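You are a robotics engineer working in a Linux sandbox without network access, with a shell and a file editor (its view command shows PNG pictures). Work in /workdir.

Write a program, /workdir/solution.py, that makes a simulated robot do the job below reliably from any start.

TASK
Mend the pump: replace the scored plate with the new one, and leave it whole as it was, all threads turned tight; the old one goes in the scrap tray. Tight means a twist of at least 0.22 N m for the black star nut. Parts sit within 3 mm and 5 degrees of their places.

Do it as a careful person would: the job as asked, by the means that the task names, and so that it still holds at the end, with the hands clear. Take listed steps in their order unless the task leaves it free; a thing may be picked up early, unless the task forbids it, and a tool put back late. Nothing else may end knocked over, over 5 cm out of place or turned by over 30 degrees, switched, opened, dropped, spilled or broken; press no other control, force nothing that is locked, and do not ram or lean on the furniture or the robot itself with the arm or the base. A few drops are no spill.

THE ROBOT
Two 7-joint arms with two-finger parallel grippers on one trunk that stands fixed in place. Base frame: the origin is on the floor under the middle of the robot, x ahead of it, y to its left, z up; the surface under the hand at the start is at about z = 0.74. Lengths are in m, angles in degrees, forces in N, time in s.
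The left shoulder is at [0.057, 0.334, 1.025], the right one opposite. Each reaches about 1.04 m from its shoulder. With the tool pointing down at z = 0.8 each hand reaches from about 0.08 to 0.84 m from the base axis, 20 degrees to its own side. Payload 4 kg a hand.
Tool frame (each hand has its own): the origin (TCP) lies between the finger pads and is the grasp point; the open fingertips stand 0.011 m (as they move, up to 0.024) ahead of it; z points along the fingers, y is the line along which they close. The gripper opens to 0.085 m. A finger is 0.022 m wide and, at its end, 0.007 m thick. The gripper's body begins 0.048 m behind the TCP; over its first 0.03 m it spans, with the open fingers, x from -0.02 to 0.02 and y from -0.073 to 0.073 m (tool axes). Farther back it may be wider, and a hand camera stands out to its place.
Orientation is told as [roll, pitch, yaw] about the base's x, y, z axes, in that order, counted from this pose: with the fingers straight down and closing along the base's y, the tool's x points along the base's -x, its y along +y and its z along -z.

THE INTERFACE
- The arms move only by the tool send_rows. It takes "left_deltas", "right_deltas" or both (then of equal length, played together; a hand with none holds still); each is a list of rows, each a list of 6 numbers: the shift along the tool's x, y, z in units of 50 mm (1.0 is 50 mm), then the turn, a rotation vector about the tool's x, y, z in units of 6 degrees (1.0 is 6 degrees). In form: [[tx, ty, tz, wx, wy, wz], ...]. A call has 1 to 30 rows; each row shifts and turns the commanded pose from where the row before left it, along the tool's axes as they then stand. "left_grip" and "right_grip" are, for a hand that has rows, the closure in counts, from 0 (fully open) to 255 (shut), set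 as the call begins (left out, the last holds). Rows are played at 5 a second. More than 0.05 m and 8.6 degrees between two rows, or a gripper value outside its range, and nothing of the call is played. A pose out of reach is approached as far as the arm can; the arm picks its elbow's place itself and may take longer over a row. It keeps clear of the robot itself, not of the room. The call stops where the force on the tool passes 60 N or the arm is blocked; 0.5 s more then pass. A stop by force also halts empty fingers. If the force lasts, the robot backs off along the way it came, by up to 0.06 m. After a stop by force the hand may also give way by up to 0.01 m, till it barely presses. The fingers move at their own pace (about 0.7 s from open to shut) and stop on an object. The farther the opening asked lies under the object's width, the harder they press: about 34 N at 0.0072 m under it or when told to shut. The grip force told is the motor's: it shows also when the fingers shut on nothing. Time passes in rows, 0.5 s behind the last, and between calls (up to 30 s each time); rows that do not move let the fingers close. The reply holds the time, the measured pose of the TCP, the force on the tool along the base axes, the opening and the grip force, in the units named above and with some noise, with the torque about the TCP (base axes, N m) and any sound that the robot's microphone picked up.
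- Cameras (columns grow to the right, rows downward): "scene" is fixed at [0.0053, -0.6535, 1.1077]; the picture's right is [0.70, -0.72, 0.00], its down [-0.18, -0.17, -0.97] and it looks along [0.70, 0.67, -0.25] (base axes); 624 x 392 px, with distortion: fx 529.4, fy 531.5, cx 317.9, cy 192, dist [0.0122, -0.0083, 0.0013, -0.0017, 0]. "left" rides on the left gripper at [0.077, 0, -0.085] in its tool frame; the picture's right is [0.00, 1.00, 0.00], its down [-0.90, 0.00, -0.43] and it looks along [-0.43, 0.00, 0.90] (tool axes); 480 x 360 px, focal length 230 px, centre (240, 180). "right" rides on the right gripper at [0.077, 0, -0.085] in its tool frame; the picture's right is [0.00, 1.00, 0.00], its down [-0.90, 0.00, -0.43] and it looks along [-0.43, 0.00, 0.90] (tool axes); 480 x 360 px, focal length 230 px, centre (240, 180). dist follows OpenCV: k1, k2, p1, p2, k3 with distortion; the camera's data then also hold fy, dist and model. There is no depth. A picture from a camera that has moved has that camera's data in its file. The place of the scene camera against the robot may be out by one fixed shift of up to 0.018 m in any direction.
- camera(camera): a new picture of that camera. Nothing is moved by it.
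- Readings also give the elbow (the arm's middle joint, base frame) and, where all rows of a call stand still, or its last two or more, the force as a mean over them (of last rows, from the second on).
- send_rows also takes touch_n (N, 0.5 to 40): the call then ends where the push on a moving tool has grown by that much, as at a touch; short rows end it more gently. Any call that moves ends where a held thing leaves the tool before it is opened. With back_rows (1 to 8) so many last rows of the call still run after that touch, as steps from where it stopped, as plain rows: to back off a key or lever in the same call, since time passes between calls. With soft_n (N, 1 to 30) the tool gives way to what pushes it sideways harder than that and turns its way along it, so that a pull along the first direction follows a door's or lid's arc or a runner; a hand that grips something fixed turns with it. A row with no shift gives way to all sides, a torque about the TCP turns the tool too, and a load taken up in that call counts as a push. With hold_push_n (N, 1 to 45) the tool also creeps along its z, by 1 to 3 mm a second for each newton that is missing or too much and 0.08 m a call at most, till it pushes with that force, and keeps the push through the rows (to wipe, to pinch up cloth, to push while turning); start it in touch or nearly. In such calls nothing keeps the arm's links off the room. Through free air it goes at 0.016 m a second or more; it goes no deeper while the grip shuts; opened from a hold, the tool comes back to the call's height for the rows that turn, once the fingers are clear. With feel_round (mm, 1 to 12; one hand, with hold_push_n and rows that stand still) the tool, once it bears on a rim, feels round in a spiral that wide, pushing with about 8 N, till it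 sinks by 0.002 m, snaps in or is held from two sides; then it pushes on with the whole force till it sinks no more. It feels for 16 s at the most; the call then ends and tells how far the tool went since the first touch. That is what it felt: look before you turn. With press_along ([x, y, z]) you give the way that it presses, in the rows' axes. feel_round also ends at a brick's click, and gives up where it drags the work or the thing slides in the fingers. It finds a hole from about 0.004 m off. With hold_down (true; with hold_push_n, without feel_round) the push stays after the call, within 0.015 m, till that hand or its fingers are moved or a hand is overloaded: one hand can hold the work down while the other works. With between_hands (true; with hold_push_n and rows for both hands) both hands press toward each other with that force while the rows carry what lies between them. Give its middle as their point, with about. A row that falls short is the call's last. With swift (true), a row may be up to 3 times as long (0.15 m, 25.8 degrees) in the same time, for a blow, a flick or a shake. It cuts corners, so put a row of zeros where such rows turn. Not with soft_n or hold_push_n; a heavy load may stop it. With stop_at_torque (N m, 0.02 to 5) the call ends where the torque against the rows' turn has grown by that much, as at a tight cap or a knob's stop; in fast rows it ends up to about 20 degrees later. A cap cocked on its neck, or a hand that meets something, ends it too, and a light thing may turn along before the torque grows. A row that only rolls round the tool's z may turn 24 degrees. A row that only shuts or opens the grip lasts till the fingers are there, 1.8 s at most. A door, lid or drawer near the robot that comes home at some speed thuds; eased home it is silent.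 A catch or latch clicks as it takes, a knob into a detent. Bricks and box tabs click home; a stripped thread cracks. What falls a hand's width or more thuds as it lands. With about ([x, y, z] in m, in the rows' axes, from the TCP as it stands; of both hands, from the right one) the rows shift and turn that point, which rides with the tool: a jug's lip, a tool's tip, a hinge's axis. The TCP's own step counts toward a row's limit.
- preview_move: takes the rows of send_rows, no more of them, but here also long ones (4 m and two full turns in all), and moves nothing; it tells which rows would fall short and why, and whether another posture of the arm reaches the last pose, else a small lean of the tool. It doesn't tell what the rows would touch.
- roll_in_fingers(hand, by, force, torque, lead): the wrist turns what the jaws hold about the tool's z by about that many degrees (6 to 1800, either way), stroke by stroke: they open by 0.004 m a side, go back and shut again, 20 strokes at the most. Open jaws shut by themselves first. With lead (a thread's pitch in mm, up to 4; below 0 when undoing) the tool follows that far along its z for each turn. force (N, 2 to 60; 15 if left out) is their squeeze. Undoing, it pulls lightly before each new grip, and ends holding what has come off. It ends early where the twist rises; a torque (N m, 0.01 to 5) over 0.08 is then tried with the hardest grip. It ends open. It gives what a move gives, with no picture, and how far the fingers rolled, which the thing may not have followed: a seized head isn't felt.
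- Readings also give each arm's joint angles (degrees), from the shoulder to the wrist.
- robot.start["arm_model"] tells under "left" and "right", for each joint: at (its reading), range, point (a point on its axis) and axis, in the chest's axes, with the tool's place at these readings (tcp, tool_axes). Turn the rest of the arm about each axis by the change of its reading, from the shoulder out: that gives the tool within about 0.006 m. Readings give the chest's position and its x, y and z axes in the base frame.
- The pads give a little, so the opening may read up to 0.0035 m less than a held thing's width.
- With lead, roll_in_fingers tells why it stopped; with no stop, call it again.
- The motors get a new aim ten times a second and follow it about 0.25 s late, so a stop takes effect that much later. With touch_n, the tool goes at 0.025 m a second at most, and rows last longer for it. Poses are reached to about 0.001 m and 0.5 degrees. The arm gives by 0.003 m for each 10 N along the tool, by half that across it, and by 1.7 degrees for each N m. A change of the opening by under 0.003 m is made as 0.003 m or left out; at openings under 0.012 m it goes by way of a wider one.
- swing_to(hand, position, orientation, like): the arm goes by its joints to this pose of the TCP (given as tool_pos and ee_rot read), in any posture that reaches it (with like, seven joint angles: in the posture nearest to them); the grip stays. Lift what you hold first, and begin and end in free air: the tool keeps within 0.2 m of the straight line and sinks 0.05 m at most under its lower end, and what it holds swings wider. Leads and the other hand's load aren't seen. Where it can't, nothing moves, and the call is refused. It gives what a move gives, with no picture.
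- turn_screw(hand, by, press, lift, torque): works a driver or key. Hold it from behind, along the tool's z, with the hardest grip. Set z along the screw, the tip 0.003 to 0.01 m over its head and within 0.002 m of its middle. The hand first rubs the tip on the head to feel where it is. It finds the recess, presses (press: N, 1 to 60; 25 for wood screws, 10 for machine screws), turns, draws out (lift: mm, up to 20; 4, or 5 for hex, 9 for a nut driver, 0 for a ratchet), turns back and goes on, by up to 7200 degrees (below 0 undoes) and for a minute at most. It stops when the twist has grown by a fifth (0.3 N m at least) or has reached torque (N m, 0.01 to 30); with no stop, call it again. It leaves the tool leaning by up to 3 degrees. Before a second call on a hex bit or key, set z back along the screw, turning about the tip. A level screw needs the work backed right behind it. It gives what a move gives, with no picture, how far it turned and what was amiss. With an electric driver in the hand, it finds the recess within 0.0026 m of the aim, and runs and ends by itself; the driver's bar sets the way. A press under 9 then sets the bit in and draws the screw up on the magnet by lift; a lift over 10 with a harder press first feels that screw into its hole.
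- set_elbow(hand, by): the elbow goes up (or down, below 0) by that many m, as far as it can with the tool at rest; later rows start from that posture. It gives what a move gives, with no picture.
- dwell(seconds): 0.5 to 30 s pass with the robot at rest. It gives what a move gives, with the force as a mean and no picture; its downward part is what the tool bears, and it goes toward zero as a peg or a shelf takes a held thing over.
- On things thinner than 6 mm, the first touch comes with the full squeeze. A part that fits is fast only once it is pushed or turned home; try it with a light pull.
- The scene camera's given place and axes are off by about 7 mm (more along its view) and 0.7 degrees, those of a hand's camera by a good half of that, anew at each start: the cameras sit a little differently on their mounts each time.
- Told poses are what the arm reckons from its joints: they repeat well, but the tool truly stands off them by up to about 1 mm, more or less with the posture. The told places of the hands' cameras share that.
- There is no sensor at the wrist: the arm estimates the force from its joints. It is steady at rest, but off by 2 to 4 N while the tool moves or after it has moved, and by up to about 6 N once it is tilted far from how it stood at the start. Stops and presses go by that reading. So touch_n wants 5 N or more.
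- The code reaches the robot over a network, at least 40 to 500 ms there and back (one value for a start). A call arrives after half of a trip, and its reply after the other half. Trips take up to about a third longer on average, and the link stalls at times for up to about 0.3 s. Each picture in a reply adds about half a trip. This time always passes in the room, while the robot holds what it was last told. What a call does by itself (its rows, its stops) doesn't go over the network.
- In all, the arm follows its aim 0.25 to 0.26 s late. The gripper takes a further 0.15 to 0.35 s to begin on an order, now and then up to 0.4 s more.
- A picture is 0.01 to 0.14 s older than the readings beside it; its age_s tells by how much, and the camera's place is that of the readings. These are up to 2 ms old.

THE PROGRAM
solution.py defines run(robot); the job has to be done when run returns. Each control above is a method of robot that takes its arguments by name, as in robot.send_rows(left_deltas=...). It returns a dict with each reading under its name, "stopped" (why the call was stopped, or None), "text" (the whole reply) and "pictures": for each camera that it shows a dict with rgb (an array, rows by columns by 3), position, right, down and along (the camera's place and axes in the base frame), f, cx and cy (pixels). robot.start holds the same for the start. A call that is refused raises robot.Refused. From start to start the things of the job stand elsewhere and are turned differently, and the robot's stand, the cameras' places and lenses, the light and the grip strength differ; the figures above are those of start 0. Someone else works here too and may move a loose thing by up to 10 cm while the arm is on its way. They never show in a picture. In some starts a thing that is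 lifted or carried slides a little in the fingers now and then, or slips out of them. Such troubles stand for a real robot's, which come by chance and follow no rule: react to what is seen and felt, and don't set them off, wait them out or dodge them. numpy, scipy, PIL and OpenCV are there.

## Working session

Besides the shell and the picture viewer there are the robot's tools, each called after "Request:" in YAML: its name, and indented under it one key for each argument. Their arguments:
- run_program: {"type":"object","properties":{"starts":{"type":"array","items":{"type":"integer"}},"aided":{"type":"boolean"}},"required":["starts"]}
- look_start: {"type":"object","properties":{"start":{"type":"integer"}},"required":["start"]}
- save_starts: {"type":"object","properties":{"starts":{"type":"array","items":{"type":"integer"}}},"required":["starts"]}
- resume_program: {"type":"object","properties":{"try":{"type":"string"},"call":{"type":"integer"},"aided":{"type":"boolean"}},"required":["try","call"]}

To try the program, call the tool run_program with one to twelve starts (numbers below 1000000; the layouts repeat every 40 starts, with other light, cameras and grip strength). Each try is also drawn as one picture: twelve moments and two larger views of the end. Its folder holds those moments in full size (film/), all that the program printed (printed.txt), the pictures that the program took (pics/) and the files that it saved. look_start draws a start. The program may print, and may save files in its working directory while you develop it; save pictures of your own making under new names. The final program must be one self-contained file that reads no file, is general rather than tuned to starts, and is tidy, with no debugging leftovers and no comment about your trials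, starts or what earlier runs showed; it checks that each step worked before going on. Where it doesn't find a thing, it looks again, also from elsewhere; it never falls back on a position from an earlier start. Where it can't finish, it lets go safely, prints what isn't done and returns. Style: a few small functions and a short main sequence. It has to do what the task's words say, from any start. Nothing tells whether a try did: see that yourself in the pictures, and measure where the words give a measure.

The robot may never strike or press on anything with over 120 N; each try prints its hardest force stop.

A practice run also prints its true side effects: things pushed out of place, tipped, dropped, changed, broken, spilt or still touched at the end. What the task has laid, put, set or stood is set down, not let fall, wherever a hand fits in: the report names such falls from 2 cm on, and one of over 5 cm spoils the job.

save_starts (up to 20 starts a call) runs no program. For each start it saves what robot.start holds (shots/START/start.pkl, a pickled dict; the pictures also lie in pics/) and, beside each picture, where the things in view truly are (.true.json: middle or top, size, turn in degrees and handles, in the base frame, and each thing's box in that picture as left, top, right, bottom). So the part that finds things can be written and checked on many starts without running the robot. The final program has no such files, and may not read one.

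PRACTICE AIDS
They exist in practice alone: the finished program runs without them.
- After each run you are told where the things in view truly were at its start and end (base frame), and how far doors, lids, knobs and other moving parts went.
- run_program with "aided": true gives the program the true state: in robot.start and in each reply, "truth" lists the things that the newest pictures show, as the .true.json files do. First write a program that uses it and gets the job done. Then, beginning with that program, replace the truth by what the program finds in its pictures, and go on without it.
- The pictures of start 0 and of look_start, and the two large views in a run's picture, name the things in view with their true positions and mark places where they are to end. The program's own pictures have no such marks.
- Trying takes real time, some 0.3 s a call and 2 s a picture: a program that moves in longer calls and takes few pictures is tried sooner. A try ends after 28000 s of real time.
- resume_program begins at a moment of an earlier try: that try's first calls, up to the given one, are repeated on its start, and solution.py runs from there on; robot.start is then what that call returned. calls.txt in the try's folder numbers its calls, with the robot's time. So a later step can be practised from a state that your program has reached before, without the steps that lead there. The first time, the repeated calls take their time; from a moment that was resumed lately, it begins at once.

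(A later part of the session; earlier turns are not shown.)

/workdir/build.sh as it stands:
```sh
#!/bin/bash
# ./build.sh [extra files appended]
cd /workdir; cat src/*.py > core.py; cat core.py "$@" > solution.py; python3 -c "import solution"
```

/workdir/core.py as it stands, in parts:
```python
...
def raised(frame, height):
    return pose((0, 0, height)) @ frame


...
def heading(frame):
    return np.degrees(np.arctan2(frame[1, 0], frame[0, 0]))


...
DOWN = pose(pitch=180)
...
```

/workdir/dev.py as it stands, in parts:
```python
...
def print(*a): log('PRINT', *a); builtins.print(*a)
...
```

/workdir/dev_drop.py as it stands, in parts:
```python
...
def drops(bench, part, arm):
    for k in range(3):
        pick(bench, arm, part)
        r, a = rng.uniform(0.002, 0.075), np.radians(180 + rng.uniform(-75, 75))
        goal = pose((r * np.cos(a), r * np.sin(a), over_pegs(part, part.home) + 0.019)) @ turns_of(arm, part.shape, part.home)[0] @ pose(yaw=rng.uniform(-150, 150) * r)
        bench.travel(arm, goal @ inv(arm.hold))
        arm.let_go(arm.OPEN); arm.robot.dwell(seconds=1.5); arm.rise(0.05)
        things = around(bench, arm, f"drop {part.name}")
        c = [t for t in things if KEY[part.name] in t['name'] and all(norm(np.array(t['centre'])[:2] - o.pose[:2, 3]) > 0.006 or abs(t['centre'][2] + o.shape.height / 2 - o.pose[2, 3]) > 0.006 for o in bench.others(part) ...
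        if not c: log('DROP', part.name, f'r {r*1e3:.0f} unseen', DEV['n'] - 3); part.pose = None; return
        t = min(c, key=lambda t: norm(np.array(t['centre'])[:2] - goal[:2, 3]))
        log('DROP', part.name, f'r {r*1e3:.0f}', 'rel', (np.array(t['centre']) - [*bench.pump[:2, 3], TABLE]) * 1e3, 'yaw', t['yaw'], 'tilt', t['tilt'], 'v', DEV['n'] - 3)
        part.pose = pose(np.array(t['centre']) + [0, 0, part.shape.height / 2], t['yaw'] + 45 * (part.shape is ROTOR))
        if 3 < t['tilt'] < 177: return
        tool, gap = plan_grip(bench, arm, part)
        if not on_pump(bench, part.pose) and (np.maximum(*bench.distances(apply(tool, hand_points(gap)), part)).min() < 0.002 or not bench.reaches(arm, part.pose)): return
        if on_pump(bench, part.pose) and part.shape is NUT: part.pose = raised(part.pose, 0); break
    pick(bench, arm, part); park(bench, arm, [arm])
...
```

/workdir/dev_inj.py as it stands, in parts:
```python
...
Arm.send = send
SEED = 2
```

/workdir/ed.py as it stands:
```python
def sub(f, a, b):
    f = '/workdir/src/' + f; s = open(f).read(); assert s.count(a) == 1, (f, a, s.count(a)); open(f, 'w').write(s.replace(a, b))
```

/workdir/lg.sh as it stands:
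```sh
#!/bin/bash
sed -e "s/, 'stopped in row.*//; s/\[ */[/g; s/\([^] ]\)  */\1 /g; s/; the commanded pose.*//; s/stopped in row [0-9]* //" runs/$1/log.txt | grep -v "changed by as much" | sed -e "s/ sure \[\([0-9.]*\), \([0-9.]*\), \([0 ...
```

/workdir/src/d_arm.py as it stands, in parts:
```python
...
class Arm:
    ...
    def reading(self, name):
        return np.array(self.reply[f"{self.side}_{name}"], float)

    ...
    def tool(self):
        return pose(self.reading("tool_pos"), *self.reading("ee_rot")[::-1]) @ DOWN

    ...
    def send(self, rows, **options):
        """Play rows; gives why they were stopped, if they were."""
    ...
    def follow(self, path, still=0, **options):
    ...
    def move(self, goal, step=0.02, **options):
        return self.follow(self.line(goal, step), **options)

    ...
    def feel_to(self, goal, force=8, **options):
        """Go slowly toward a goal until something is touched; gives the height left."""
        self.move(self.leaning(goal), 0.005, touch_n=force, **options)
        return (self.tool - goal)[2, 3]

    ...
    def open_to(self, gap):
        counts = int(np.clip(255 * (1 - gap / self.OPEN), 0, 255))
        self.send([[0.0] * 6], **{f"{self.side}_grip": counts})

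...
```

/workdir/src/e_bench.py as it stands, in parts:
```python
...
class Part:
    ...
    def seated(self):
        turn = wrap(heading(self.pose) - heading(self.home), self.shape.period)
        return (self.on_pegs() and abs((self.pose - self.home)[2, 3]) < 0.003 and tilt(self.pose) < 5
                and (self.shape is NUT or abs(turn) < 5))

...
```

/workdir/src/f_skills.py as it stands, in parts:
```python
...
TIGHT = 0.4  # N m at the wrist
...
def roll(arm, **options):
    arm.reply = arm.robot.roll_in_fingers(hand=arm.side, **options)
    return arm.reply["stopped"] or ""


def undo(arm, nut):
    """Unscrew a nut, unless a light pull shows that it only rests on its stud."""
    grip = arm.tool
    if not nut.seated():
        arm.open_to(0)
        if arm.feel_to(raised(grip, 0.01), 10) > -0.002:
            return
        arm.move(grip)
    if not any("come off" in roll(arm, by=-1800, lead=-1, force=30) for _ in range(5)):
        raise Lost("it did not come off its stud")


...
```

Request:
run_program:
  starts: [30,25,31,12,34,36]
  aided: true

```text
start 30: the program ran to its end; ended at 767 s after 107 calls; force stops 0; side effects: none; picture: runs/026_start30/film.png
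truly, at the start (base frame, m): new plate middle [0.614, 0.177, 0.745], turned -165.0 degrees; blue rotor middle [0.69, -0.063, 0.834], turned -90.0 degrees; blue rotor middle [0.69, -0.097, 0.834], turned -45.0 degrees; steel rotor housing middle [0.69, -0.08, 0.834], turned -90.0 degrees; clear pump cover middle [0.69, -0.08, 0.849], turned -90.0 degrees; black star nut middle [0.69, -0.03, 0.863], turned -90.0 degrees; black star nut middle [0.69, -0.13, 0.863], turned -90.0 degrees; scored plate middle [0.69, -0.08, 0.82], turned -90.0 degrees; pump scrap top [0.673, -0.364, 0.744], turned -83.0 degrees; scrap tray middle [0.673, -0.364, 0.755], turned -83.0 degrees
truly, at the end (base frame, m): new plate middle [0.614, 0.177, 0.745], turned -165.0 degrees; blue rotor middle [0.69, -0.063, 0.834], turned -90.0 degrees; blue rotor middle [0.69, -0.097, 0.834], turned -45.0 degrees; steel rotor housing middle [0.69, -0.08, 0.834], turned -90.0 degrees; clear pump cover middle [0.69, -0.08, 0.849], turned -90.0 degrees; black star nut middle [0.69, -0.03, 0.863], turned -90.0 degrees; black star nut middle [0.69, -0.13, 0.869], turned -91.0 degrees; scored plate middle [0.69, -0.08, 0.82], turned -90.0 degrees; pump scrap top [0.673, -0.364, 0.744], turned -83.0 degrees; batter pump leaflet middle [0.957, -0.146, 0.873], turned -87.0 degrees; scrap tray middle [0.673, -0.364, 0.755], turned -83.0 degrees
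 f(*a, **k)
  File "solution.py", line 1024, in fetch
    pick(bench, arm, part, tool, gap)
    ~~~~^^^^^^^^^^^^^^^^^^^^^^^^^^^^^
  File "solution.py", line 1229, in g
    r = f(*a, **k)
  File "solution.py", line 981, in pick
    undo(arm, part)
    ~~~~^^^^^^^^^^^
  File "solution.py", line 969, in undo
    raise Lost("it did not come off its stud")
<run_path>.Lost: it did not come off its stud

start 25: the program ran to its end; ended at 732 s after 206 calls; force stops 0; side effects: none; picture: runs/026_start25/film.png
truly, at the start (base frame, m): new plate middle [0.607, 0.103, 0.745], turned -22.0 degrees; blue rotor middle [0.64, -0.013, 0.834], turned -90.0 degrees; blue rotor middle [0.64, -0.047, 0.834], turned -45.0 degrees; steel rotor housing middle [0.64, -0.03, 0.834], turned -90.0 degrees; clear pump cover middle [0.64, -0.03, 0.849], turned -90.0 degrees; black star nut middle [0.64, 0.02, 0.863], turned -90.0 degrees; black star nut middle [0.64, -0.08, 0.863], turned -90.0 degrees; scored plate middle [0.64, -0.03, 0.82], turned -90.0 degrees; pump scrap top [0.639, -0.288, 0.744], turned -62.0 degrees; scrap tray middle [0.639, -0.288, 0.755], turned -62.0 degrees
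truly, at the end (base frame, m): new plate middle [0.607, 0.103, 0.745], turned -22.0 degrees; steel rotor housing middle [0.64, -0.03, 0.834], turned -90.0 degrees; clear pump cover middle [0.64, -0.03, 0.849], turned -90.0 degrees; black star nut middle [0.64, -0.08, 0.863], turned -130.0 degrees; scored plate middle [0.64, -0.03, 0.82], turned -90.0 degrees; pump scrap top [0.639, -0.288, 0.744], turned -62.0 degrees; scrap tray middle [0.639, -0.288, 0.755], turned -62.0 degrees

start 31: the program ran to its end; ended at 893 s after 278 calls; force stops 0; side effects: none; picture: runs/026_start31/film.png
truly, at the start (base frame, m): new plate middle [0.589, 0.165, 0.745], turned -68.0 degrees; blue rotor middle [0.69, 0.187, 0.834], turned -90.0 degrees; blue rotor middle [0.69, 0.153, 0.834], turned -45.0 degrees; steel rotor housing middle [0.69, 0.17, 0.834], turned -90.0 degrees; clear pump cover middle [0.69, 0.17, 0.849], turned -90.0 degrees; black star nut middle [0.69, 0.22, 0.863], turned -90.0 degrees; black star nut middle [0.69, 0.12, 0.863], turned -90.0 degrees; scored plate middle [0.69, 0.17, 0.82], turned -90.0 degrees; pump scrap top [0.696, -0.129, 0.744], turned -89.0 degrees; scrap tray middle [0.696, -0.129, 0.755], turned -89.0 degrees
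truly, at the end (base frame, m): new plate middle [0.589, 0.165, 0.745], turned -68.0 degrees; blue rotor middle [0.69, 0.187, 0.834], turned -90.0 degrees; blue rotor middle [0.69, 0.153, 0.834], turned -45.0 degrees; steel rotor housing middle [0.69, 0.17, 0.834], turned -90.0 degrees; clear pump cover middle [0.69, 0.17, 0.849], turned -90.0 degrees; black star nut middle [0.69, 0.22, 0.863], turned -90.0 degrees; black star nut middle [0.69, 0.12, 0.863], turned 112.0 degrees; scored plate middle [0.69, 0.17, 0.82], turned -90.0 degrees; pump scrap top [0.696, -0.129, 0.744], turned -89.0 degrees; scrap tray middle [0.696, -0.129, 0.755], turned -89.0 degrees

start 12: the program ran to its end; ended at 733 s after 208 calls; force stops 0; side effects: none; picture: runs/026_start12/film.png
truly, at the start (base frame, m): new plate middle [0.499, 0.09, 0.745], turned 116.0 degrees; blue rotor middle [0.64, -0.013, 0.834], turned -90.0 degrees; blue rotor middle [0.64, -0.047, 0.834], turned -45.0 degrees; steel rotor housing middle [0.64, -0.03, 0.834], turned -90.0 degrees; clear pump cover middle [0.64, -0.03, 0.849], turned -90.0 degrees; black star nut middle [0.64, 0.02, 0.863], turned -90.0 degrees; black star nut middle [0.64, -0.08, 0.863], turned -90.0 degrees; scored plate middle [0.64, -0.03, 0.82], turned -90.0 degrees; pump scrap top [0.554, -0.301, 0.744], turned -54.0 degrees; scrap tray middle [0.554, -0.301, 0.755], turned -54.0 degrees
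truly, at the end (base frame, m): new plate middle [0.499, 0.09, 0.745], turned 116.0 degrees; black star nut middle [0.64, -0.08, 0.863], turned -132.0 degrees; pump scrap top [0.554, -0.301, 0.744], turned -54.0 degrees; scrap tray middle [0.554, -0.301, 0.755], turned -54.0 degrees

start 34: the program ran to its end; ended at 731 s after 205 calls; force stops 0; side effects: none; picture: runs/026_start34/film.png
truly, at the start (base frame, m): new plate middle [0.618, 0.231, 0.745], turned 72.0 degrees; blue rotor middle [0.69, -0.013, 0.834], turned -90.0 degrees; blue rotor middle [0.69, -0.047, 0.834], turned -45.0 degrees; steel rotor housing middle [0.69, -0.03, 0.834], turned -90.0 degrees; clear pump cover middle [0.69, -0.03, 0.849], turned -90.0 degrees; black star nut middle [0.69, 0.02, 0.863], turned -90.0 degrees; black star nut middle [0.69, -0.08, 0.863], turned -90.0 degrees; scored plate middle [0.69, -0.03, 0.82], turned -90.0 degrees; pump scrap top [0.721, -0.271, 0.744], turned -101.0 degrees; scrap tray middle [0.721, -0.271, 0.755], turned -101.0 degrees
truly, at the end (base frame, m): new plate middle [0.618, 0.231, 0.745], turned 72.0 degrees; blue rotor middle [0.69, -0.013, 0.834], turned -90.0 degrees; blue rotor middle [0.69, -0.047, 0.834], turned -45.0 degrees; steel rotor housing middle [0.69, -0.03, 0.834], turned -90.0 degrees; clear pump cover middle [0.69, -0.03, 0.849], turned -90.0 degrees; black star nut middle [0.69, 0.02, 0.863], turned -90.0 degrees; black star nut middle [0.69, -0.08, 0.863], turned -134.0 degrees; scored plate middle [0.69, -0.03, 0.82], turned -90.0 degrees; pump scrap top [0.721, -0.271, 0.744], turned -101.0 degrees; scrap tray middle [0.721, -0.271, 0.755], turned -101.0 degrees

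start 36: the program ran to its end; ended at 768 s after 216 calls; force stops 0; side effects: none; picture: runs/026_start36/film.png
truly, at the start (base frame, m): new plate middle [0.562, 0.235, 0.745], turned -12.0 degrees; blue rotor middle [0.64, 0.137, 0.834], turned -90.0 degrees; blue rotor middle [0.64, 0.103, 0.834], turned -45.0 degrees; steel rotor housing middle [0.64, 0.12, 0.834], turned -90.0 degrees; clear pump cover middle [0.64, 0.12, 0.849], turned -90.0 degrees; black star nut middle [0.64, 0.17, 0.863], turned -90.0 degrees; black star nut middle [0.64, 0.07, 0.863], turned -90.0 degrees; scored plate middle [0.64, 0.12, 0.82], turned -90.0 degrees; pump scrap top [0.69, -0.186, 0.744], turned -120.0 degrees; scrap tray middle [0.69, -0.186, 0.755], turned -120.0 degrees
truly, at the end (base frame, m): new plate middle [0.562, 0.235, 0.745], turned -12.0 degrees; blue rotor middle [0.64, 0.137, 0.834], turned -90.0 degrees; blue rotor middle [0.64, 0.103, 0.834], turned -45.0 degrees; steel rotor housing middle [0.64, 0.12, 0.834], turned -90.0 degrees; clear pump cover middle [0.64, 0.12, 0.849], turned -90.0 degrees; black star nut middle [0.64, 0.17, 0.863], turned -90.0 degrees; black star nut middle [0.64, 0.07, 0.863], turned -11.0 degrees; scored plate middle [0.64, 0.12, 0.82], turned -90.0 degrees; pump scrap top [0.69, -0.186, 0.744], turned -120.0 degrees; scrap tray middle [0.69, -0.186, 0.755], turned -120.0 degrees
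```

```bash
cd /workdir; awk -F'[][ ]' '$2>335' runs/026_start30/log.txt | cut -c1-260 | head -16; echo;  ./lg.sh 026_start31 170 | awk -F'[][ ]' '$2>340' | grep -v "pick left\|pick right\|handle" | head -40; for s in 25 31 12 34 36; do echo $s $(grep " E left" runs/026_start$s/log.txt | sed 's/.*E left \[ *[0-9.]* *\([-0-9.]*\).*/\1/' | sort -n | tail -1); done
```

```text
[336 c72]    * roll_in_fingers {'hand': 'right', 'by': -1800, 'lead': -1, 'force': 30} {'stopped': 'it has come off its thread and is still held', 'fingers rolled': -180.0, 'strokes': 2}
[338 c75] > pick gap 31.9
[343 c78] > look_in_hand v12 [1.48, 1.49] gap 31.9 [-0.2  0.1 -7.9] y-5.4 t0.2
[345 c79]   * send_rows {'touch_n': 6} {'stopped': "stopped in row 6 (right hand): the force on the tool changed by as much as was asked; the commanded pose now lies on the row's line, as far along as the tool got", 'stopped in row 6 (right hand)': "the force 
[345 c79] > lower above 5.0 off [0.3 0.1] yaw -1.3 F [-0.1  0.7  1.6]
[354 c88] > look right star nut True v14 [ 690.7 -130.4  876.9] y-61.3 t0.0 inv0 sure [1.75, 1.84, 1.75, 1.75, 1.75, 1.84, 1.75, 1.75] err[ 0.7 -0.4 -0.1]
[361 c95] > look right star nut True v16 [ 690.5 -130.1  877.3] y-61.4 t0.0 inv0 sure [1.8, 1.89, 1.82, 1.82, 1.8, 1.89, 1.82, 1.82] err[ 0.5 -0.1  0.3]
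[361 c95] pick right grip [0.  0.  9.2] y-61 open 46
[370 c101]    * send_rows {'touch_n': 10} {'stopped': "stopped in row 2 (right hand): the force on the tool changed by as much as was asked; the commanded pose now lies on the row's line, as far along as the tool got", 'stopped in row 2 (right hand)': "the for
[437 c103]    * roll_in_fingers {'hand': 'right', 'by': -1800, 'lead': -1, 'force': 30} {'fingers rolled': -611.0, 'strokes': 5}
[515 c104]    * roll_in_fingers {'hand': 'right', 'by': -1800, 'lead': -1, 'force': 30} {'fingers rolled': -357.0, 'strokes': 7}
[599 c105]    * roll_in_fingers {'hand': 'right', 'by': -1800, 'lead': -1, 'force': 30} {'fingers rolled': -430.0, 'strokes': 8}
[680 c106]    * roll_in_fingers {'hand': 'right', 'by': -1800, 'lead': -1, 'force': 30} {'fingers rolled': -470.0, 'strokes': 10}
[767 c107]    * roll_in_fingers {'hand': 'right', 'by': -1800, 'lead': -1, 'force': 30} {'fingers rolled': -359.0, 'strokes': 10}
[767 c107]  !! pick Lost('it did not come off its stud')
[767 c107] Traceback (most recent call last):

[342 c84] > lower above 9.4 off [1.9 0.7] yaw 1.9 F [-0.2 0.7 -0.6]
[352 c93] > look left star nut False v15 [692. 121.4 879. ] y62.0 t0.7 s0.44,0.55 err[-5. -3.6 3. ] TRUETILT 40
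[352 c93] search star nut
[367 c105]  > strangers v18 [[810.0, 14.0]]
[420 c142]  inspect star nut [690.1 120.6 870.3] y-90.0 t0.0
[501 c164]  > inspect True
[501 c164] > search [700.2 129.4 873.7] y71.6 t39.3 err[3.2 4.4 -2.3] TRUETILT 40
[535 c171] > look left star nut True v35 [700.6 129.3 873.6] y71.9 t39.3 s1.76,1.76 err[3.6 4.3 -2.4] TRUETILT 40
[546 c178] > pick gap 33.9
[546 c178] turn_over left
[550 c180]    E left [241.9 304.9 1403.1] [10. 26. -11. 110. 7. 44. 76.] [440. 209.7 869.4] y-99.9 t0.0 None
[554 c181]    E left [356.9 624.1 975. ] [-44. 98. -64. 112. -33. 26. 154.] [440.2 30.7 870. ] y-179.8 t89.9 None
[557 c182]    E right [265. -344.2 1392. ] [-2. 30. -32. 109. 21. 47. 140.] [438.5 -188.8 870.6] y-179.7 t0.1 None
[560 c183]    E right [268.9 -641. 834.1] [-54. 118. -84. 112. 36. 33. 170.] [440.5 -70. 870.8] y179.9 t89.8 None
[562 c184]    E right [304. -617. 835.9] [-48. 118. -83. 113. 38. 25. 168.] [435. -23.2 870.4] y180.0 t89.8 None
[564 c185]    E right [324.2 -600.2 839.1] [-44. 117. -83. 113. 39. 20. 167.] [434.1 2.5 871.2] y180.0 t89.8 None
[568 c188]    E left [334. 648. 996.] [-48. 95. -61. 112. -30. 32. 152.] [440.3 70.9 869.5] y-178.8 t89.8 None
[568 c188] > turn_over right
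[572 c189]   E left [244.1 283.2 1400. ] [16. 27. -9. 108. 5. 45. 72.] [440.2 170. 870.2] y-99.8 t0.4 None
[575 c190]   E left [167. 394.2 1427. ] [-28. 18. -20. 126. 10. 38. 156.] [361. 391. 870.6] y-155.1 t0.3 None
[578 c191]   E right [320. -332.9 1356. ] [1. 39. -48. 102. 35. 56. 116.] [434.1 -97.6 872.1] y179.5 t0.5 None
[582 c192]   E right [339. -111. 1250.9] [39. 58. -20. 63. 18. 63. 32.] [477.4 131.6 798.8] y90.3 t0.4 None
[582 c194] > look_in_hand v36 [0.52, 0.6] gap 33.5 [0. 0. -9.2] y0.0 t0.0
[585 c195]   E right [346. -102.9 1235. ] [39. 60. -19. 64. 19. 59. 32.] [480.3 130.8 763.8] y90.3 t0.1 (right hand): the force on the tool changed
[585 c195] > lower above -1.4 off [0.3 0.2] yaw 0.3 F [-0.2 1.4 0.7]
[588 c197]   E right [337.8 -112. 1253.9] [39. 57. -19. 62. 18. 63. 32.] [480.7 130.6 803.8] y90.3 t0.0 None
[595 c204] > look right star nut True v38 [477.2 123. 750.9] y-58.6 t0.0 inv1 s0.41,0.52 err[-2.8 -4. -10.1] TRUETILT 162
[602 c211] > look right star nut True v40 [477.5 123.1 751. ] y-58.7 t0.0 inv1 s1.7,1.69 err[-2.5 -3.9 -10. ] TRUETILT 162
[612 c218] > pick gap 32.8
[612 c218] turn_over right
[616 c220]    E right [293.9 -393.1 1369. ] [-13. 36. -50. 108. 34. 53. 127.] [439. -190.4 870.1] y179.9 t0.3 None
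[620 c221]    E right [315. -604.9 833.8] [-46. 118. -84. 112. 40. 23. 167.] [440.9 -9.3 870.2] y179.7 t89.8 None
[623 c222]    E left [240. 300.2 1404. ] [11. 26. -9. 110. 6. 45. 77.] [440. 210.3 870.1] y-100.1 t0.3 None
[626 c223]    E left [331.1 652.1 1022.1] [-49. 91. -56. 112. -36. 38. 157.] [440.2 90.7 870.6] y178.4 t89.7 None
[628 c224]    E left [348. 635. 988.9] [-46. 96. -62. 112. -34. 30. 155.] [440.8 50.4 869.9] y178.5 t89.7 None
[630 c225]    E left [358.1 622.1 967.1] [-43. 99. -65. 112. -32. 25. 153.] [441.1 25.2 870.6] y178.5 t89.7 None
[635 c228]    E right [284. -628. 829.2] [-51. 119. -85. 112. 39. 30. 168.] [441.2 -49.4 870.2] y180.0 t89.8 None
[635 c228] > turn_over left
[638 c229]   E right [321. -386. 1350.2] [-10. 40. -56. 105. 39. 57. 118.] [440.8 -148.9 871.2] y-179.7 t0.1 None
[641 c230]   E right [159.8 -488.8 1401.9] [-55. 27. -58. 126. 34. 44. 130.] [359.3 -390.4 869.5] y154.9 t0.0 None
25 513.
31 652.1
12 511.9
34 512.
36 631.2
```

```bash
cd /workdir; sed -n '96,104p' runs/026_start30/calls.txt; cat > dev_x.py <<'E'


def run(robot):
    arm = Arm(robot, "right")
    def show(tag):
        t = arm.robot.camera(camera='right').get('truth') or []
        n = [x for x in t if 'nut' in x['name'] and x['centre'][1] < -0.1]
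        print(tag, (arm.tool[:3, 3] * 1e3).round(1), round(heading(arm.tool @ DOWN)), 'F', arm.reading('wrist_force'), 'T', arm.reading('wrist_torque'), 'gap', arm.gap, n and (n[0]['centre'], n[0]['yaw'], n[0]['tilt']))
    arm.send([[0.0] * 6] * 3); show('start')
    for k in range(8):
        arm.send([[0, 0, 0, 0, 0, -2.5]] + [[0.0] * 6] * 3); show(f'ccw {k}')
    for k in range(5):
        arm.send([[0, 0, -0.04, 0, 0, 0]] + [[0.0] * 6] * 3); show(f'up {k}')
E
./build.sh dev_x.py
```

```text
96 362.4 s send_rows
97 363.6 s send_rows
98 365.4 s send_rows
99 367.0 s send_rows
100 368.7 s send_rows
101 369.9 s send_rows
102 370.7 s send_rows
103 437.4 s roll_in_fingers
104 514.8 s roll_in_fingers
```

Request:
resume_program:
  try: "026_start30"
  call: 102
  aided: true

```text
start 30: the program ran to its end; ended at 394 s after 28 calls; force stops 0; side effects: pump nut1 is still touched; picture: runs/027_start30/film.png
truly, at the start (base frame, m): new plate middle [0.614, 0.177, 0.745], turned -165.0 degrees; blue rotor middle [0.69, -0.063, 0.834], turned -90.0 degrees; blue rotor middle [0.69, -0.097, 0.834], turned -45.0 degrees; steel rotor housing middle [0.69, -0.08, 0.834], turned -90.0 degrees; clear pump cover middle [0.69, -0.08, 0.849], turned -90.0 degrees; black star nut middle [0.69, -0.03, 0.863], turned -90.0 degrees; black star nut middle [0.69, -0.13, 0.863], turned -90.0 degrees; scored plate middle [0.69, -0.08, 0.82], turned -90.0 degrees; pump scrap top [0.673, -0.364, 0.744], turned -83.0 degrees; scrap tray middle [0.673, -0.364, 0.755], turned -83.0 degrees
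truly, at the end (base frame, m): new plate middle [0.614, 0.177, 0.745], turned -165.0 degrees; blue rotor middle [0.69, -0.063, 0.834], turned -90.0 degrees; blue rotor middle [0.69, -0.097, 0.834], turned -45.0 degrees; steel rotor housing middle [0.69, -0.08, 0.834], turned -90.0 degrees; clear pump cover middle [0.69, -0.08, 0.849], turned -90.0 degrees; black star nut middle [0.69, -0.03, 0.863], turned -90.0 degrees; black star nut middle [0.69, -0.133, 0.88], turned -21.0 degrees; scored plate middle [0.69, -0.08, 0.82], turned -90.0 degrees; pump scrap top [0.673, -0.364, 0.744], turned -83.0 degrees; batter pump leaflet middle [0.957, -0.146, 0.873], turned -87.0 degrees; scrap tray middle [0.673, -0.364, 0.755], turned -83.0 degrees
start [ 690.5 -130.   887.1] -61 F [-2.2  1.1  2.5] T [-0.14 -0.18  0.18] gap 0.0329 ([0.69, -0.13, 0.869], -92.0, 0)
ccw 0 [ 690.1 -129.8  885.9] -47 F [-2.3  1.6  0.4] T [ 0.11 -0.21 -0.48] gap 0.0333 ([0.69, -0.13, 0.869], -91.0, 0)
ccw 1 [ 691.8 -130.9  885.5] -32 F [0.1 0.2 0.4] T [ 0.07 -0.32 -0.19] gap 0.0336 ([0.69, -0.13, 0.869], -91.0, 0)
ccw 2 [ 691.2 -130.6  887. ] -16 F [-0.3 -0.4  0.4] T [ 0.04 -0.05 -0.07] gap 0.0336 ([0.69, -0.13, 0.871], -76.0, 2)
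ccw 3 [ 690.8 -130.6  887.2] -2 F [-2.4  1.8 -0.5] T [-0.36 -0.17 -0.03] gap 0.0336 ([0.69, -0.13, 0.871], -61.0, 2)
ccw 4 [ 691.  -131.4  887. ] 13 F [0.4 0.8 1. ] T [-0.25  0.16  0.08] gap 0.0336 ([0.69, -0.131, 0.871], -46.0, 2)
ccw 5 [ 690.7 -130.6  886.8] 29 F [-0.7 -0.5  0.8] T [ 0.12 -0.02  0.07] gap 0.0336 ([0.69, -0.13, 0.871], -31.0, 2)
ccw 6 [ 691.2 -131.5  887. ] 38 F [-0.4  1.8  0.1] T [-0.36  0.1  -0.01] gap 0.0336 ([0.69, -0.131, 0.871], -21.0, 2)
ccw 7 [ 690.5 -132.2  886.8] 39 F [-0.8 -0.3  1. ] T [-0.07 -0.03  0.04] gap 0.0336 ([0.69, -0.132, 0.871], -20.0, 2)
up 0 [ 690.6 -132.2  888.7] 39 F [-0.8  0.4  0. ] T [-0.14  0.01  0.  ] gap 0.0336 ([0.69, -0.132, 0.873], -20.0, 2)
up 1 [ 690.3 -132.2  890.6] 39 F [-0.9  1.2 -1.2] T [-0.31 -0.06  0.02] gap 0.0336 ([0.69, -0.132, 0.875], -20.0, 2)
up 2 [ 690.3 -132.3  892.3] 39 F [ 0.2  0.8 -1.1] T [-0.17  0.14  0.01] gap 0.0336 ([0.69, -0.132, 0.877], -20.0, 2)
up 3 [ 690.4 -132.   894.1] 38 F [-0.5 -0.3  0.5] T [-0.05  0.07 -0.02] gap 0.0336 ([0.69, -0.132, 0.879], -21.0, 2)
up 4 [ 690.6 -133.4  895.7] 38 F [-0.5  0.1 -1. ] T [-0.06 -0.02 -0.03] gap 0.0336 ([0.69, -0.133, 0.88], -21.0, 2)
```

```bash
cd /workdir; sed -i 's/for k in range(8):/for k in range(4):/; s/for k in range(5):/for k in range(2):/' dev_x.py; ./build.sh dev_x.py
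```

```text
(no output)
```

Request:
resume_program:
  try: "026_start30"
  call: 101
  aided: true

```text
start 30: the program ran to its end; ended at 383 s after 14 calls; force stops 0; side effects: pump nut1 is still touched; picture: runs/028_start30/film.png
truly, at the start (base frame, m): new plate middle [0.614, 0.177, 0.745], turned -165.0 degrees; blue rotor middle [0.69, -0.063, 0.834], turned -90.0 degrees; blue rotor middle [0.69, -0.097, 0.834], turned -45.0 degrees; steel rotor housing middle [0.69, -0.08, 0.834], turned -90.0 degrees; clear pump cover middle [0.69, -0.08, 0.849], turned -90.0 degrees; black star nut middle [0.69, -0.03, 0.863], turned -90.0 degrees; black star nut middle [0.69, -0.13, 0.863], turned -90.0 degrees; scored plate middle [0.69, -0.08, 0.82], turned -90.0 degrees; pump scrap top [0.673, -0.364, 0.744], turned -83.0 degrees; scrap tray middle [0.673, -0.364, 0.755], turned -83.0 degrees
truly, at the end (base frame, m): new plate middle [0.614, 0.177, 0.745], turned -165.0 degrees; blue rotor middle [0.69, -0.063, 0.834], turned -90.0 degrees; blue rotor middle [0.69, -0.097, 0.834], turned -45.0 degrees; steel rotor housing middle [0.69, -0.08, 0.834], turned -90.0 degrees; clear pump cover middle [0.69, -0.08, 0.849], turned -90.0 degrees; black star nut middle [0.69, -0.03, 0.863], turned -90.0 degrees; black star nut middle [0.688, -0.13, 0.875], turned -61.0 degrees; scored plate middle [0.69, -0.08, 0.82], turned -90.0 degrees; pump scrap top [0.673, -0.364, 0.744], turned -83.0 degrees; batter pump leaflet middle [0.957, -0.146, 0.873], turned -87.0 degrees; scrap tray middle [0.673, -0.364, 0.755], turned -83.0 degrees
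start [ 690.5 -130.   887.1] -62 F [-2.4  1.   2.4] T [-0.13 -0.19  0.18] gap 0.0329 ([0.69, -0.13, 0.869], -92.0, 0)
ccw 0 [ 690.  -129.3  885.9] -47 F [-1.6  3.6  0.4] T [-0.2  -0.14 -0.35] gap 0.0333 ([0.69, -0.13, 0.869], -91.0, 0)
ccw 1 [ 690.5 -130.4  887.8] -32 F [-0.9  0.   2.6] T [-0.13  0.07 -0.01] gap 0.0336 ([0.688, -0.129, 0.871], -90.0, 0)
ccw 2 [ 690.8 -130.2  887.7] -17 F [-2.5  0.2  3.9] T [-0.05 -0.17 -0.02] gap 0.0336 ([0.688, -0.129, 0.871], -75.0, 0)
ccw 3 [ 691.5 -130.5  885.8] -1 F [1.7 1.1 0.4] T [-0.06 -0.13 -0.04] gap 0.0336 ([0.69, -0.13, 0.87], -61.0, 2)
up 0 [ 691.5 -130.5  887. ] -1 F [ 1.8  1.3 -0.3] T [-0.02 -0.16 -0.06] gap 0.0336 ([0.69, -0.13, 0.871], -61.0, 2)
up 1 [ 690.3 -130.6  891. ] -2 F [-1.3 -0.7  0. ] T [0.06 0.   0.04] gap 0.0336 ([0.688, -0.13, 0.875], -61.0, 2)
```

```bash
cd /workdir; python3 - <<'E'
s=open('dev_x.py').read()
s=s[:s.index('    for k in range(4)')]+'''    for k in range(3):
        arm.send([[0, 0, -0.03, 0, 0, 0]] + [[0.0] * 6] * 3); show(f'up {k}')
    for k in range(5):
        arm.send([[0, 0, 0, 0, 0, -1]] + [[0.0] * 6] * 3); show(f'ccw {k}')
'''
open('dev_x.py','w').write(s)
E
./build.sh dev_x.py
```

```text
(no output)
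```

Request:
resume_program:
  try: "026_start30"
  call: 101
  aided: true

```text
start 30: the program ran to its end; ended at 384 s after 18 calls; force stops 0; side effects: pump nut1 is still touched; picture: runs/029_start30/film.png
truly, at the start (base frame, m): new plate middle [0.614, 0.177, 0.745], turned -165.0 degrees; blue rotor middle [0.69, -0.063, 0.834], turned -90.0 degrees; blue rotor middle [0.69, -0.097, 0.834], turned -45.0 degrees; steel rotor housing middle [0.69, -0.08, 0.834], turned -90.0 degrees; clear pump cover middle [0.69, -0.08, 0.849], turned -90.0 degrees; black star nut middle [0.69, -0.03, 0.863], turned -90.0 degrees; black star nut middle [0.69, -0.13, 0.863], turned -90.0 degrees; scored plate middle [0.69, -0.08, 0.82], turned -90.0 degrees; pump scrap top [0.673, -0.364, 0.744], turned -83.0 degrees; scrap tray middle [0.673, -0.364, 0.755], turned -83.0 degrees
truly, at the end (base frame, m): new plate middle [0.614, 0.177, 0.745], turned -165.0 degrees; blue rotor middle [0.69, -0.063, 0.834], turned -90.0 degrees; blue rotor middle [0.69, -0.097, 0.834], turned -45.0 degrees; steel rotor housing middle [0.69, -0.08, 0.834], turned -90.0 degrees; clear pump cover middle [0.69, -0.08, 0.849], turned -90.0 degrees; black star nut middle [0.69, -0.03, 0.863], turned -90.0 degrees; black star nut middle [0.69, -0.13, 0.874], turned -63.0 degrees; scored plate middle [0.69, -0.08, 0.82], turned -90.0 degrees; pump scrap top [0.673, -0.364, 0.744], turned -83.0 degrees; batter pump leaflet middle [0.957, -0.146, 0.873], turned -87.0 degrees; scrap tray middle [0.673, -0.364, 0.755], turned -83.0 degrees
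start [ 690.5 -130.   887.1] -62 F [-2.4  1.   2.4] T [-0.13 -0.19  0.18] gap 0.0329 ([0.69, -0.13, 0.869], -92.0, 0)
up 0 [ 690.7 -129.9  889. ] -62 F [-1.5  0.9  0.7] T [-0.12 -0.09 -0.04] gap 0.0329 ([0.69, -0.13, 0.871], -92.0, 0)
up 1 [ 690.7 -129.9  890. ] -62 F [-1.6  0.5  1.1] T [-0.09 -0.11 -0.06] gap 0.0329 ([0.69, -0.13, 0.872], -92.0, 0)
up 2 [ 690.5 -130.   891.9] -62 F [-2.2  0.6  1.4] T [-0.07 -0.2  -0.11] gap 0.0329 ([0.69, -0.13, 0.874], -92.0, 0)
ccw 0 [ 690.2 -130.7  891.7] -56 F [-0.2 -0.6 -0.1] T [ 0.05  0.01 -0.05] gap 0.0329 ([0.69, -0.13, 0.874], -86.0, 0)
ccw 1 [ 690.5 -130.2  891.8] -49 F [-1.2  1.9 -1.1] T [-0.39 -0.01 -0.01] gap 0.0329 ([0.69, -0.13, 0.874], -80.0, 0)
ccw 2 [ 690.7 -130.6  891.9] -44 F [-1.   0.   1.4] T [-0.07 -0.13  0.08] gap 0.0329 ([0.69, -0.13, 0.874], -75.0, 0)
ccw 3 [ 690.6 -129.9  892. ] -38 F [-0.3 -1.1 -1.1] T [ 0.11 -0.01  0.07] gap 0.0329 ([0.69, -0.13, 0.874], -69.0, 0)
ccw 4 [ 690.5 -130.9  891.4] -32 F [-0.4  1.7  0.4] T [-0.34  0.12  0.  ] gap 0.0329 ([0.69, -0.13, 0.874], -63.0, 0)
```

```bash
cd /workdir; python3 - <<'E'
from ed import sub
sub('f_skills.py','''        if arm.feel_to(raised(grip, 0.01), 10) > -0.002:
            return
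''','''        arm.move(raised(grip, 0.005), 0.002, still=4)
        if (arm.tool - grip)[2, 3] > 0.003:
            return
''')
E
cat > dev_x.py <<'E'


def run(robot):
    arm = Arm(robot, "right")
    arm.send([[0.0] * 6] * 3)
    grip = arm.tool
    arm.move(raised(grip, 0.005), 0.002, still=4)
    print('rose', (arm.tool - grip)[2, 3], arm.reading('wrist_force'))
    arm.move(grip, still=2)
    arm.open_to(0.046)
    arm.move(raised(arm.tool, -0.001))
    print(roll(arm, by=720, lead=1, force=20, torque=TIGHT))
    arm.send([[0.0] * 6] * 3)
    grip = arm.tool
    arm.open_to(0)
    arm.move(raised(grip, 0.005), 0.002, still=4)
    print('threaded: rose', (arm.tool - grip)[2, 3], arm.reading('wrist_force'))
    arm.move(grip, still=2)
    print((arm.tool - grip)[2, 3], arm.reading('wrist_force'))
    for k in range(3):
        r = roll(arm, by=-1800, lead=-1, force=30); print(r, arm.reply['fingers rolled'])
        if 'come off' in r: break
E
./build.sh dev_x.py
```

```text
(no output)
```

Request:
resume_program:
  try: "026_start30"
  call: 100
  aided: true

```text
start 30: the program ran to its end; ended at 494 s after 11 calls; force stops 0; side effects: pump nut1 is still touched; picture: runs/030_start30/film.png
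truly, at the start (base frame, m): new plate middle [0.614, 0.177, 0.745], turned -165.0 degrees; blue rotor middle [0.69, -0.063, 0.834], turned -90.0 degrees; blue rotor middle [0.69, -0.097, 0.834], turned -45.0 degrees; steel rotor housing middle [0.69, -0.08, 0.834], turned -90.0 degrees; clear pump cover middle [0.69, -0.08, 0.849], turned -90.0 degrees; black star nut middle [0.69, -0.03, 0.863], turned -90.0 degrees; black star nut middle [0.69, -0.13, 0.863], turned -90.0 degrees; scored plate middle [0.69, -0.08, 0.82], turned -90.0 degrees; pump scrap top [0.673, -0.364, 0.744], turned -83.0 degrees; scrap tray middle [0.673, -0.364, 0.755], turned -83.0 degrees
truly, at the end (base frame, m): new plate middle [0.614, 0.177, 0.745], turned -165.0 degrees; blue rotor middle [0.69, -0.063, 0.834], turned -90.0 degrees; blue rotor middle [0.69, -0.097, 0.834], turned -45.0 degrees; steel rotor housing middle [0.69, -0.08, 0.834], turned -90.0 degrees; clear pump cover middle [0.69, -0.08, 0.849], turned -90.0 degrees; black star nut middle [0.69, -0.03, 0.863], turned -90.0 degrees; black star nut middle [0.69, -0.13, 0.874], turned -25.0 degrees; scored plate middle [0.69, -0.08, 0.82], turned -90.0 degrees; pump scrap top [0.673, -0.364, 0.744], turned -83.0 degrees; batter pump leaflet middle [0.957, -0.146, 0.873], turned -87.0 degrees; scrap tray middle [0.673, -0.364, 0.755], turned -83.0 degrees
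rose 0.0049000000000000155 [-0.3  1.1 -0.5]

threaded: rose 9.999999999998899e-05 [ -2.6   1.4 -13. ]
9.999999999998899e-05 [ -3.1   1.5 -13. ]
it has come off its thread and is still held -790.0
```

```bash
cd /workdir; python3 - <<'E'
from ed import sub
sub('f_skills.py','''    grip = arm.tool
    if not nut.seated():
        arm.open_to(0)
        arm.move(raised(grip, 0.005), 0.002, still=4)
        if (arm.tool - grip)[2, 3] > 0.003:
            return
        arm.move(grip)
''','''    if not nut.seated():
        arm.open_to(0)
        grip, pulled = arm.tool, raised(arm.tool, 0.005)
        arm.follow([grip, pulled], still=5)
        if (arm.tool - grip)[2, 3] > 0.003:
            return
        arm.follow([pulled, grip])
''')
E
sed -i 's/^SEED = 2/SEED = 3/' dev_inj.py; ./build.sh dev.py dev_inj.py
```

```text
(no output)
```

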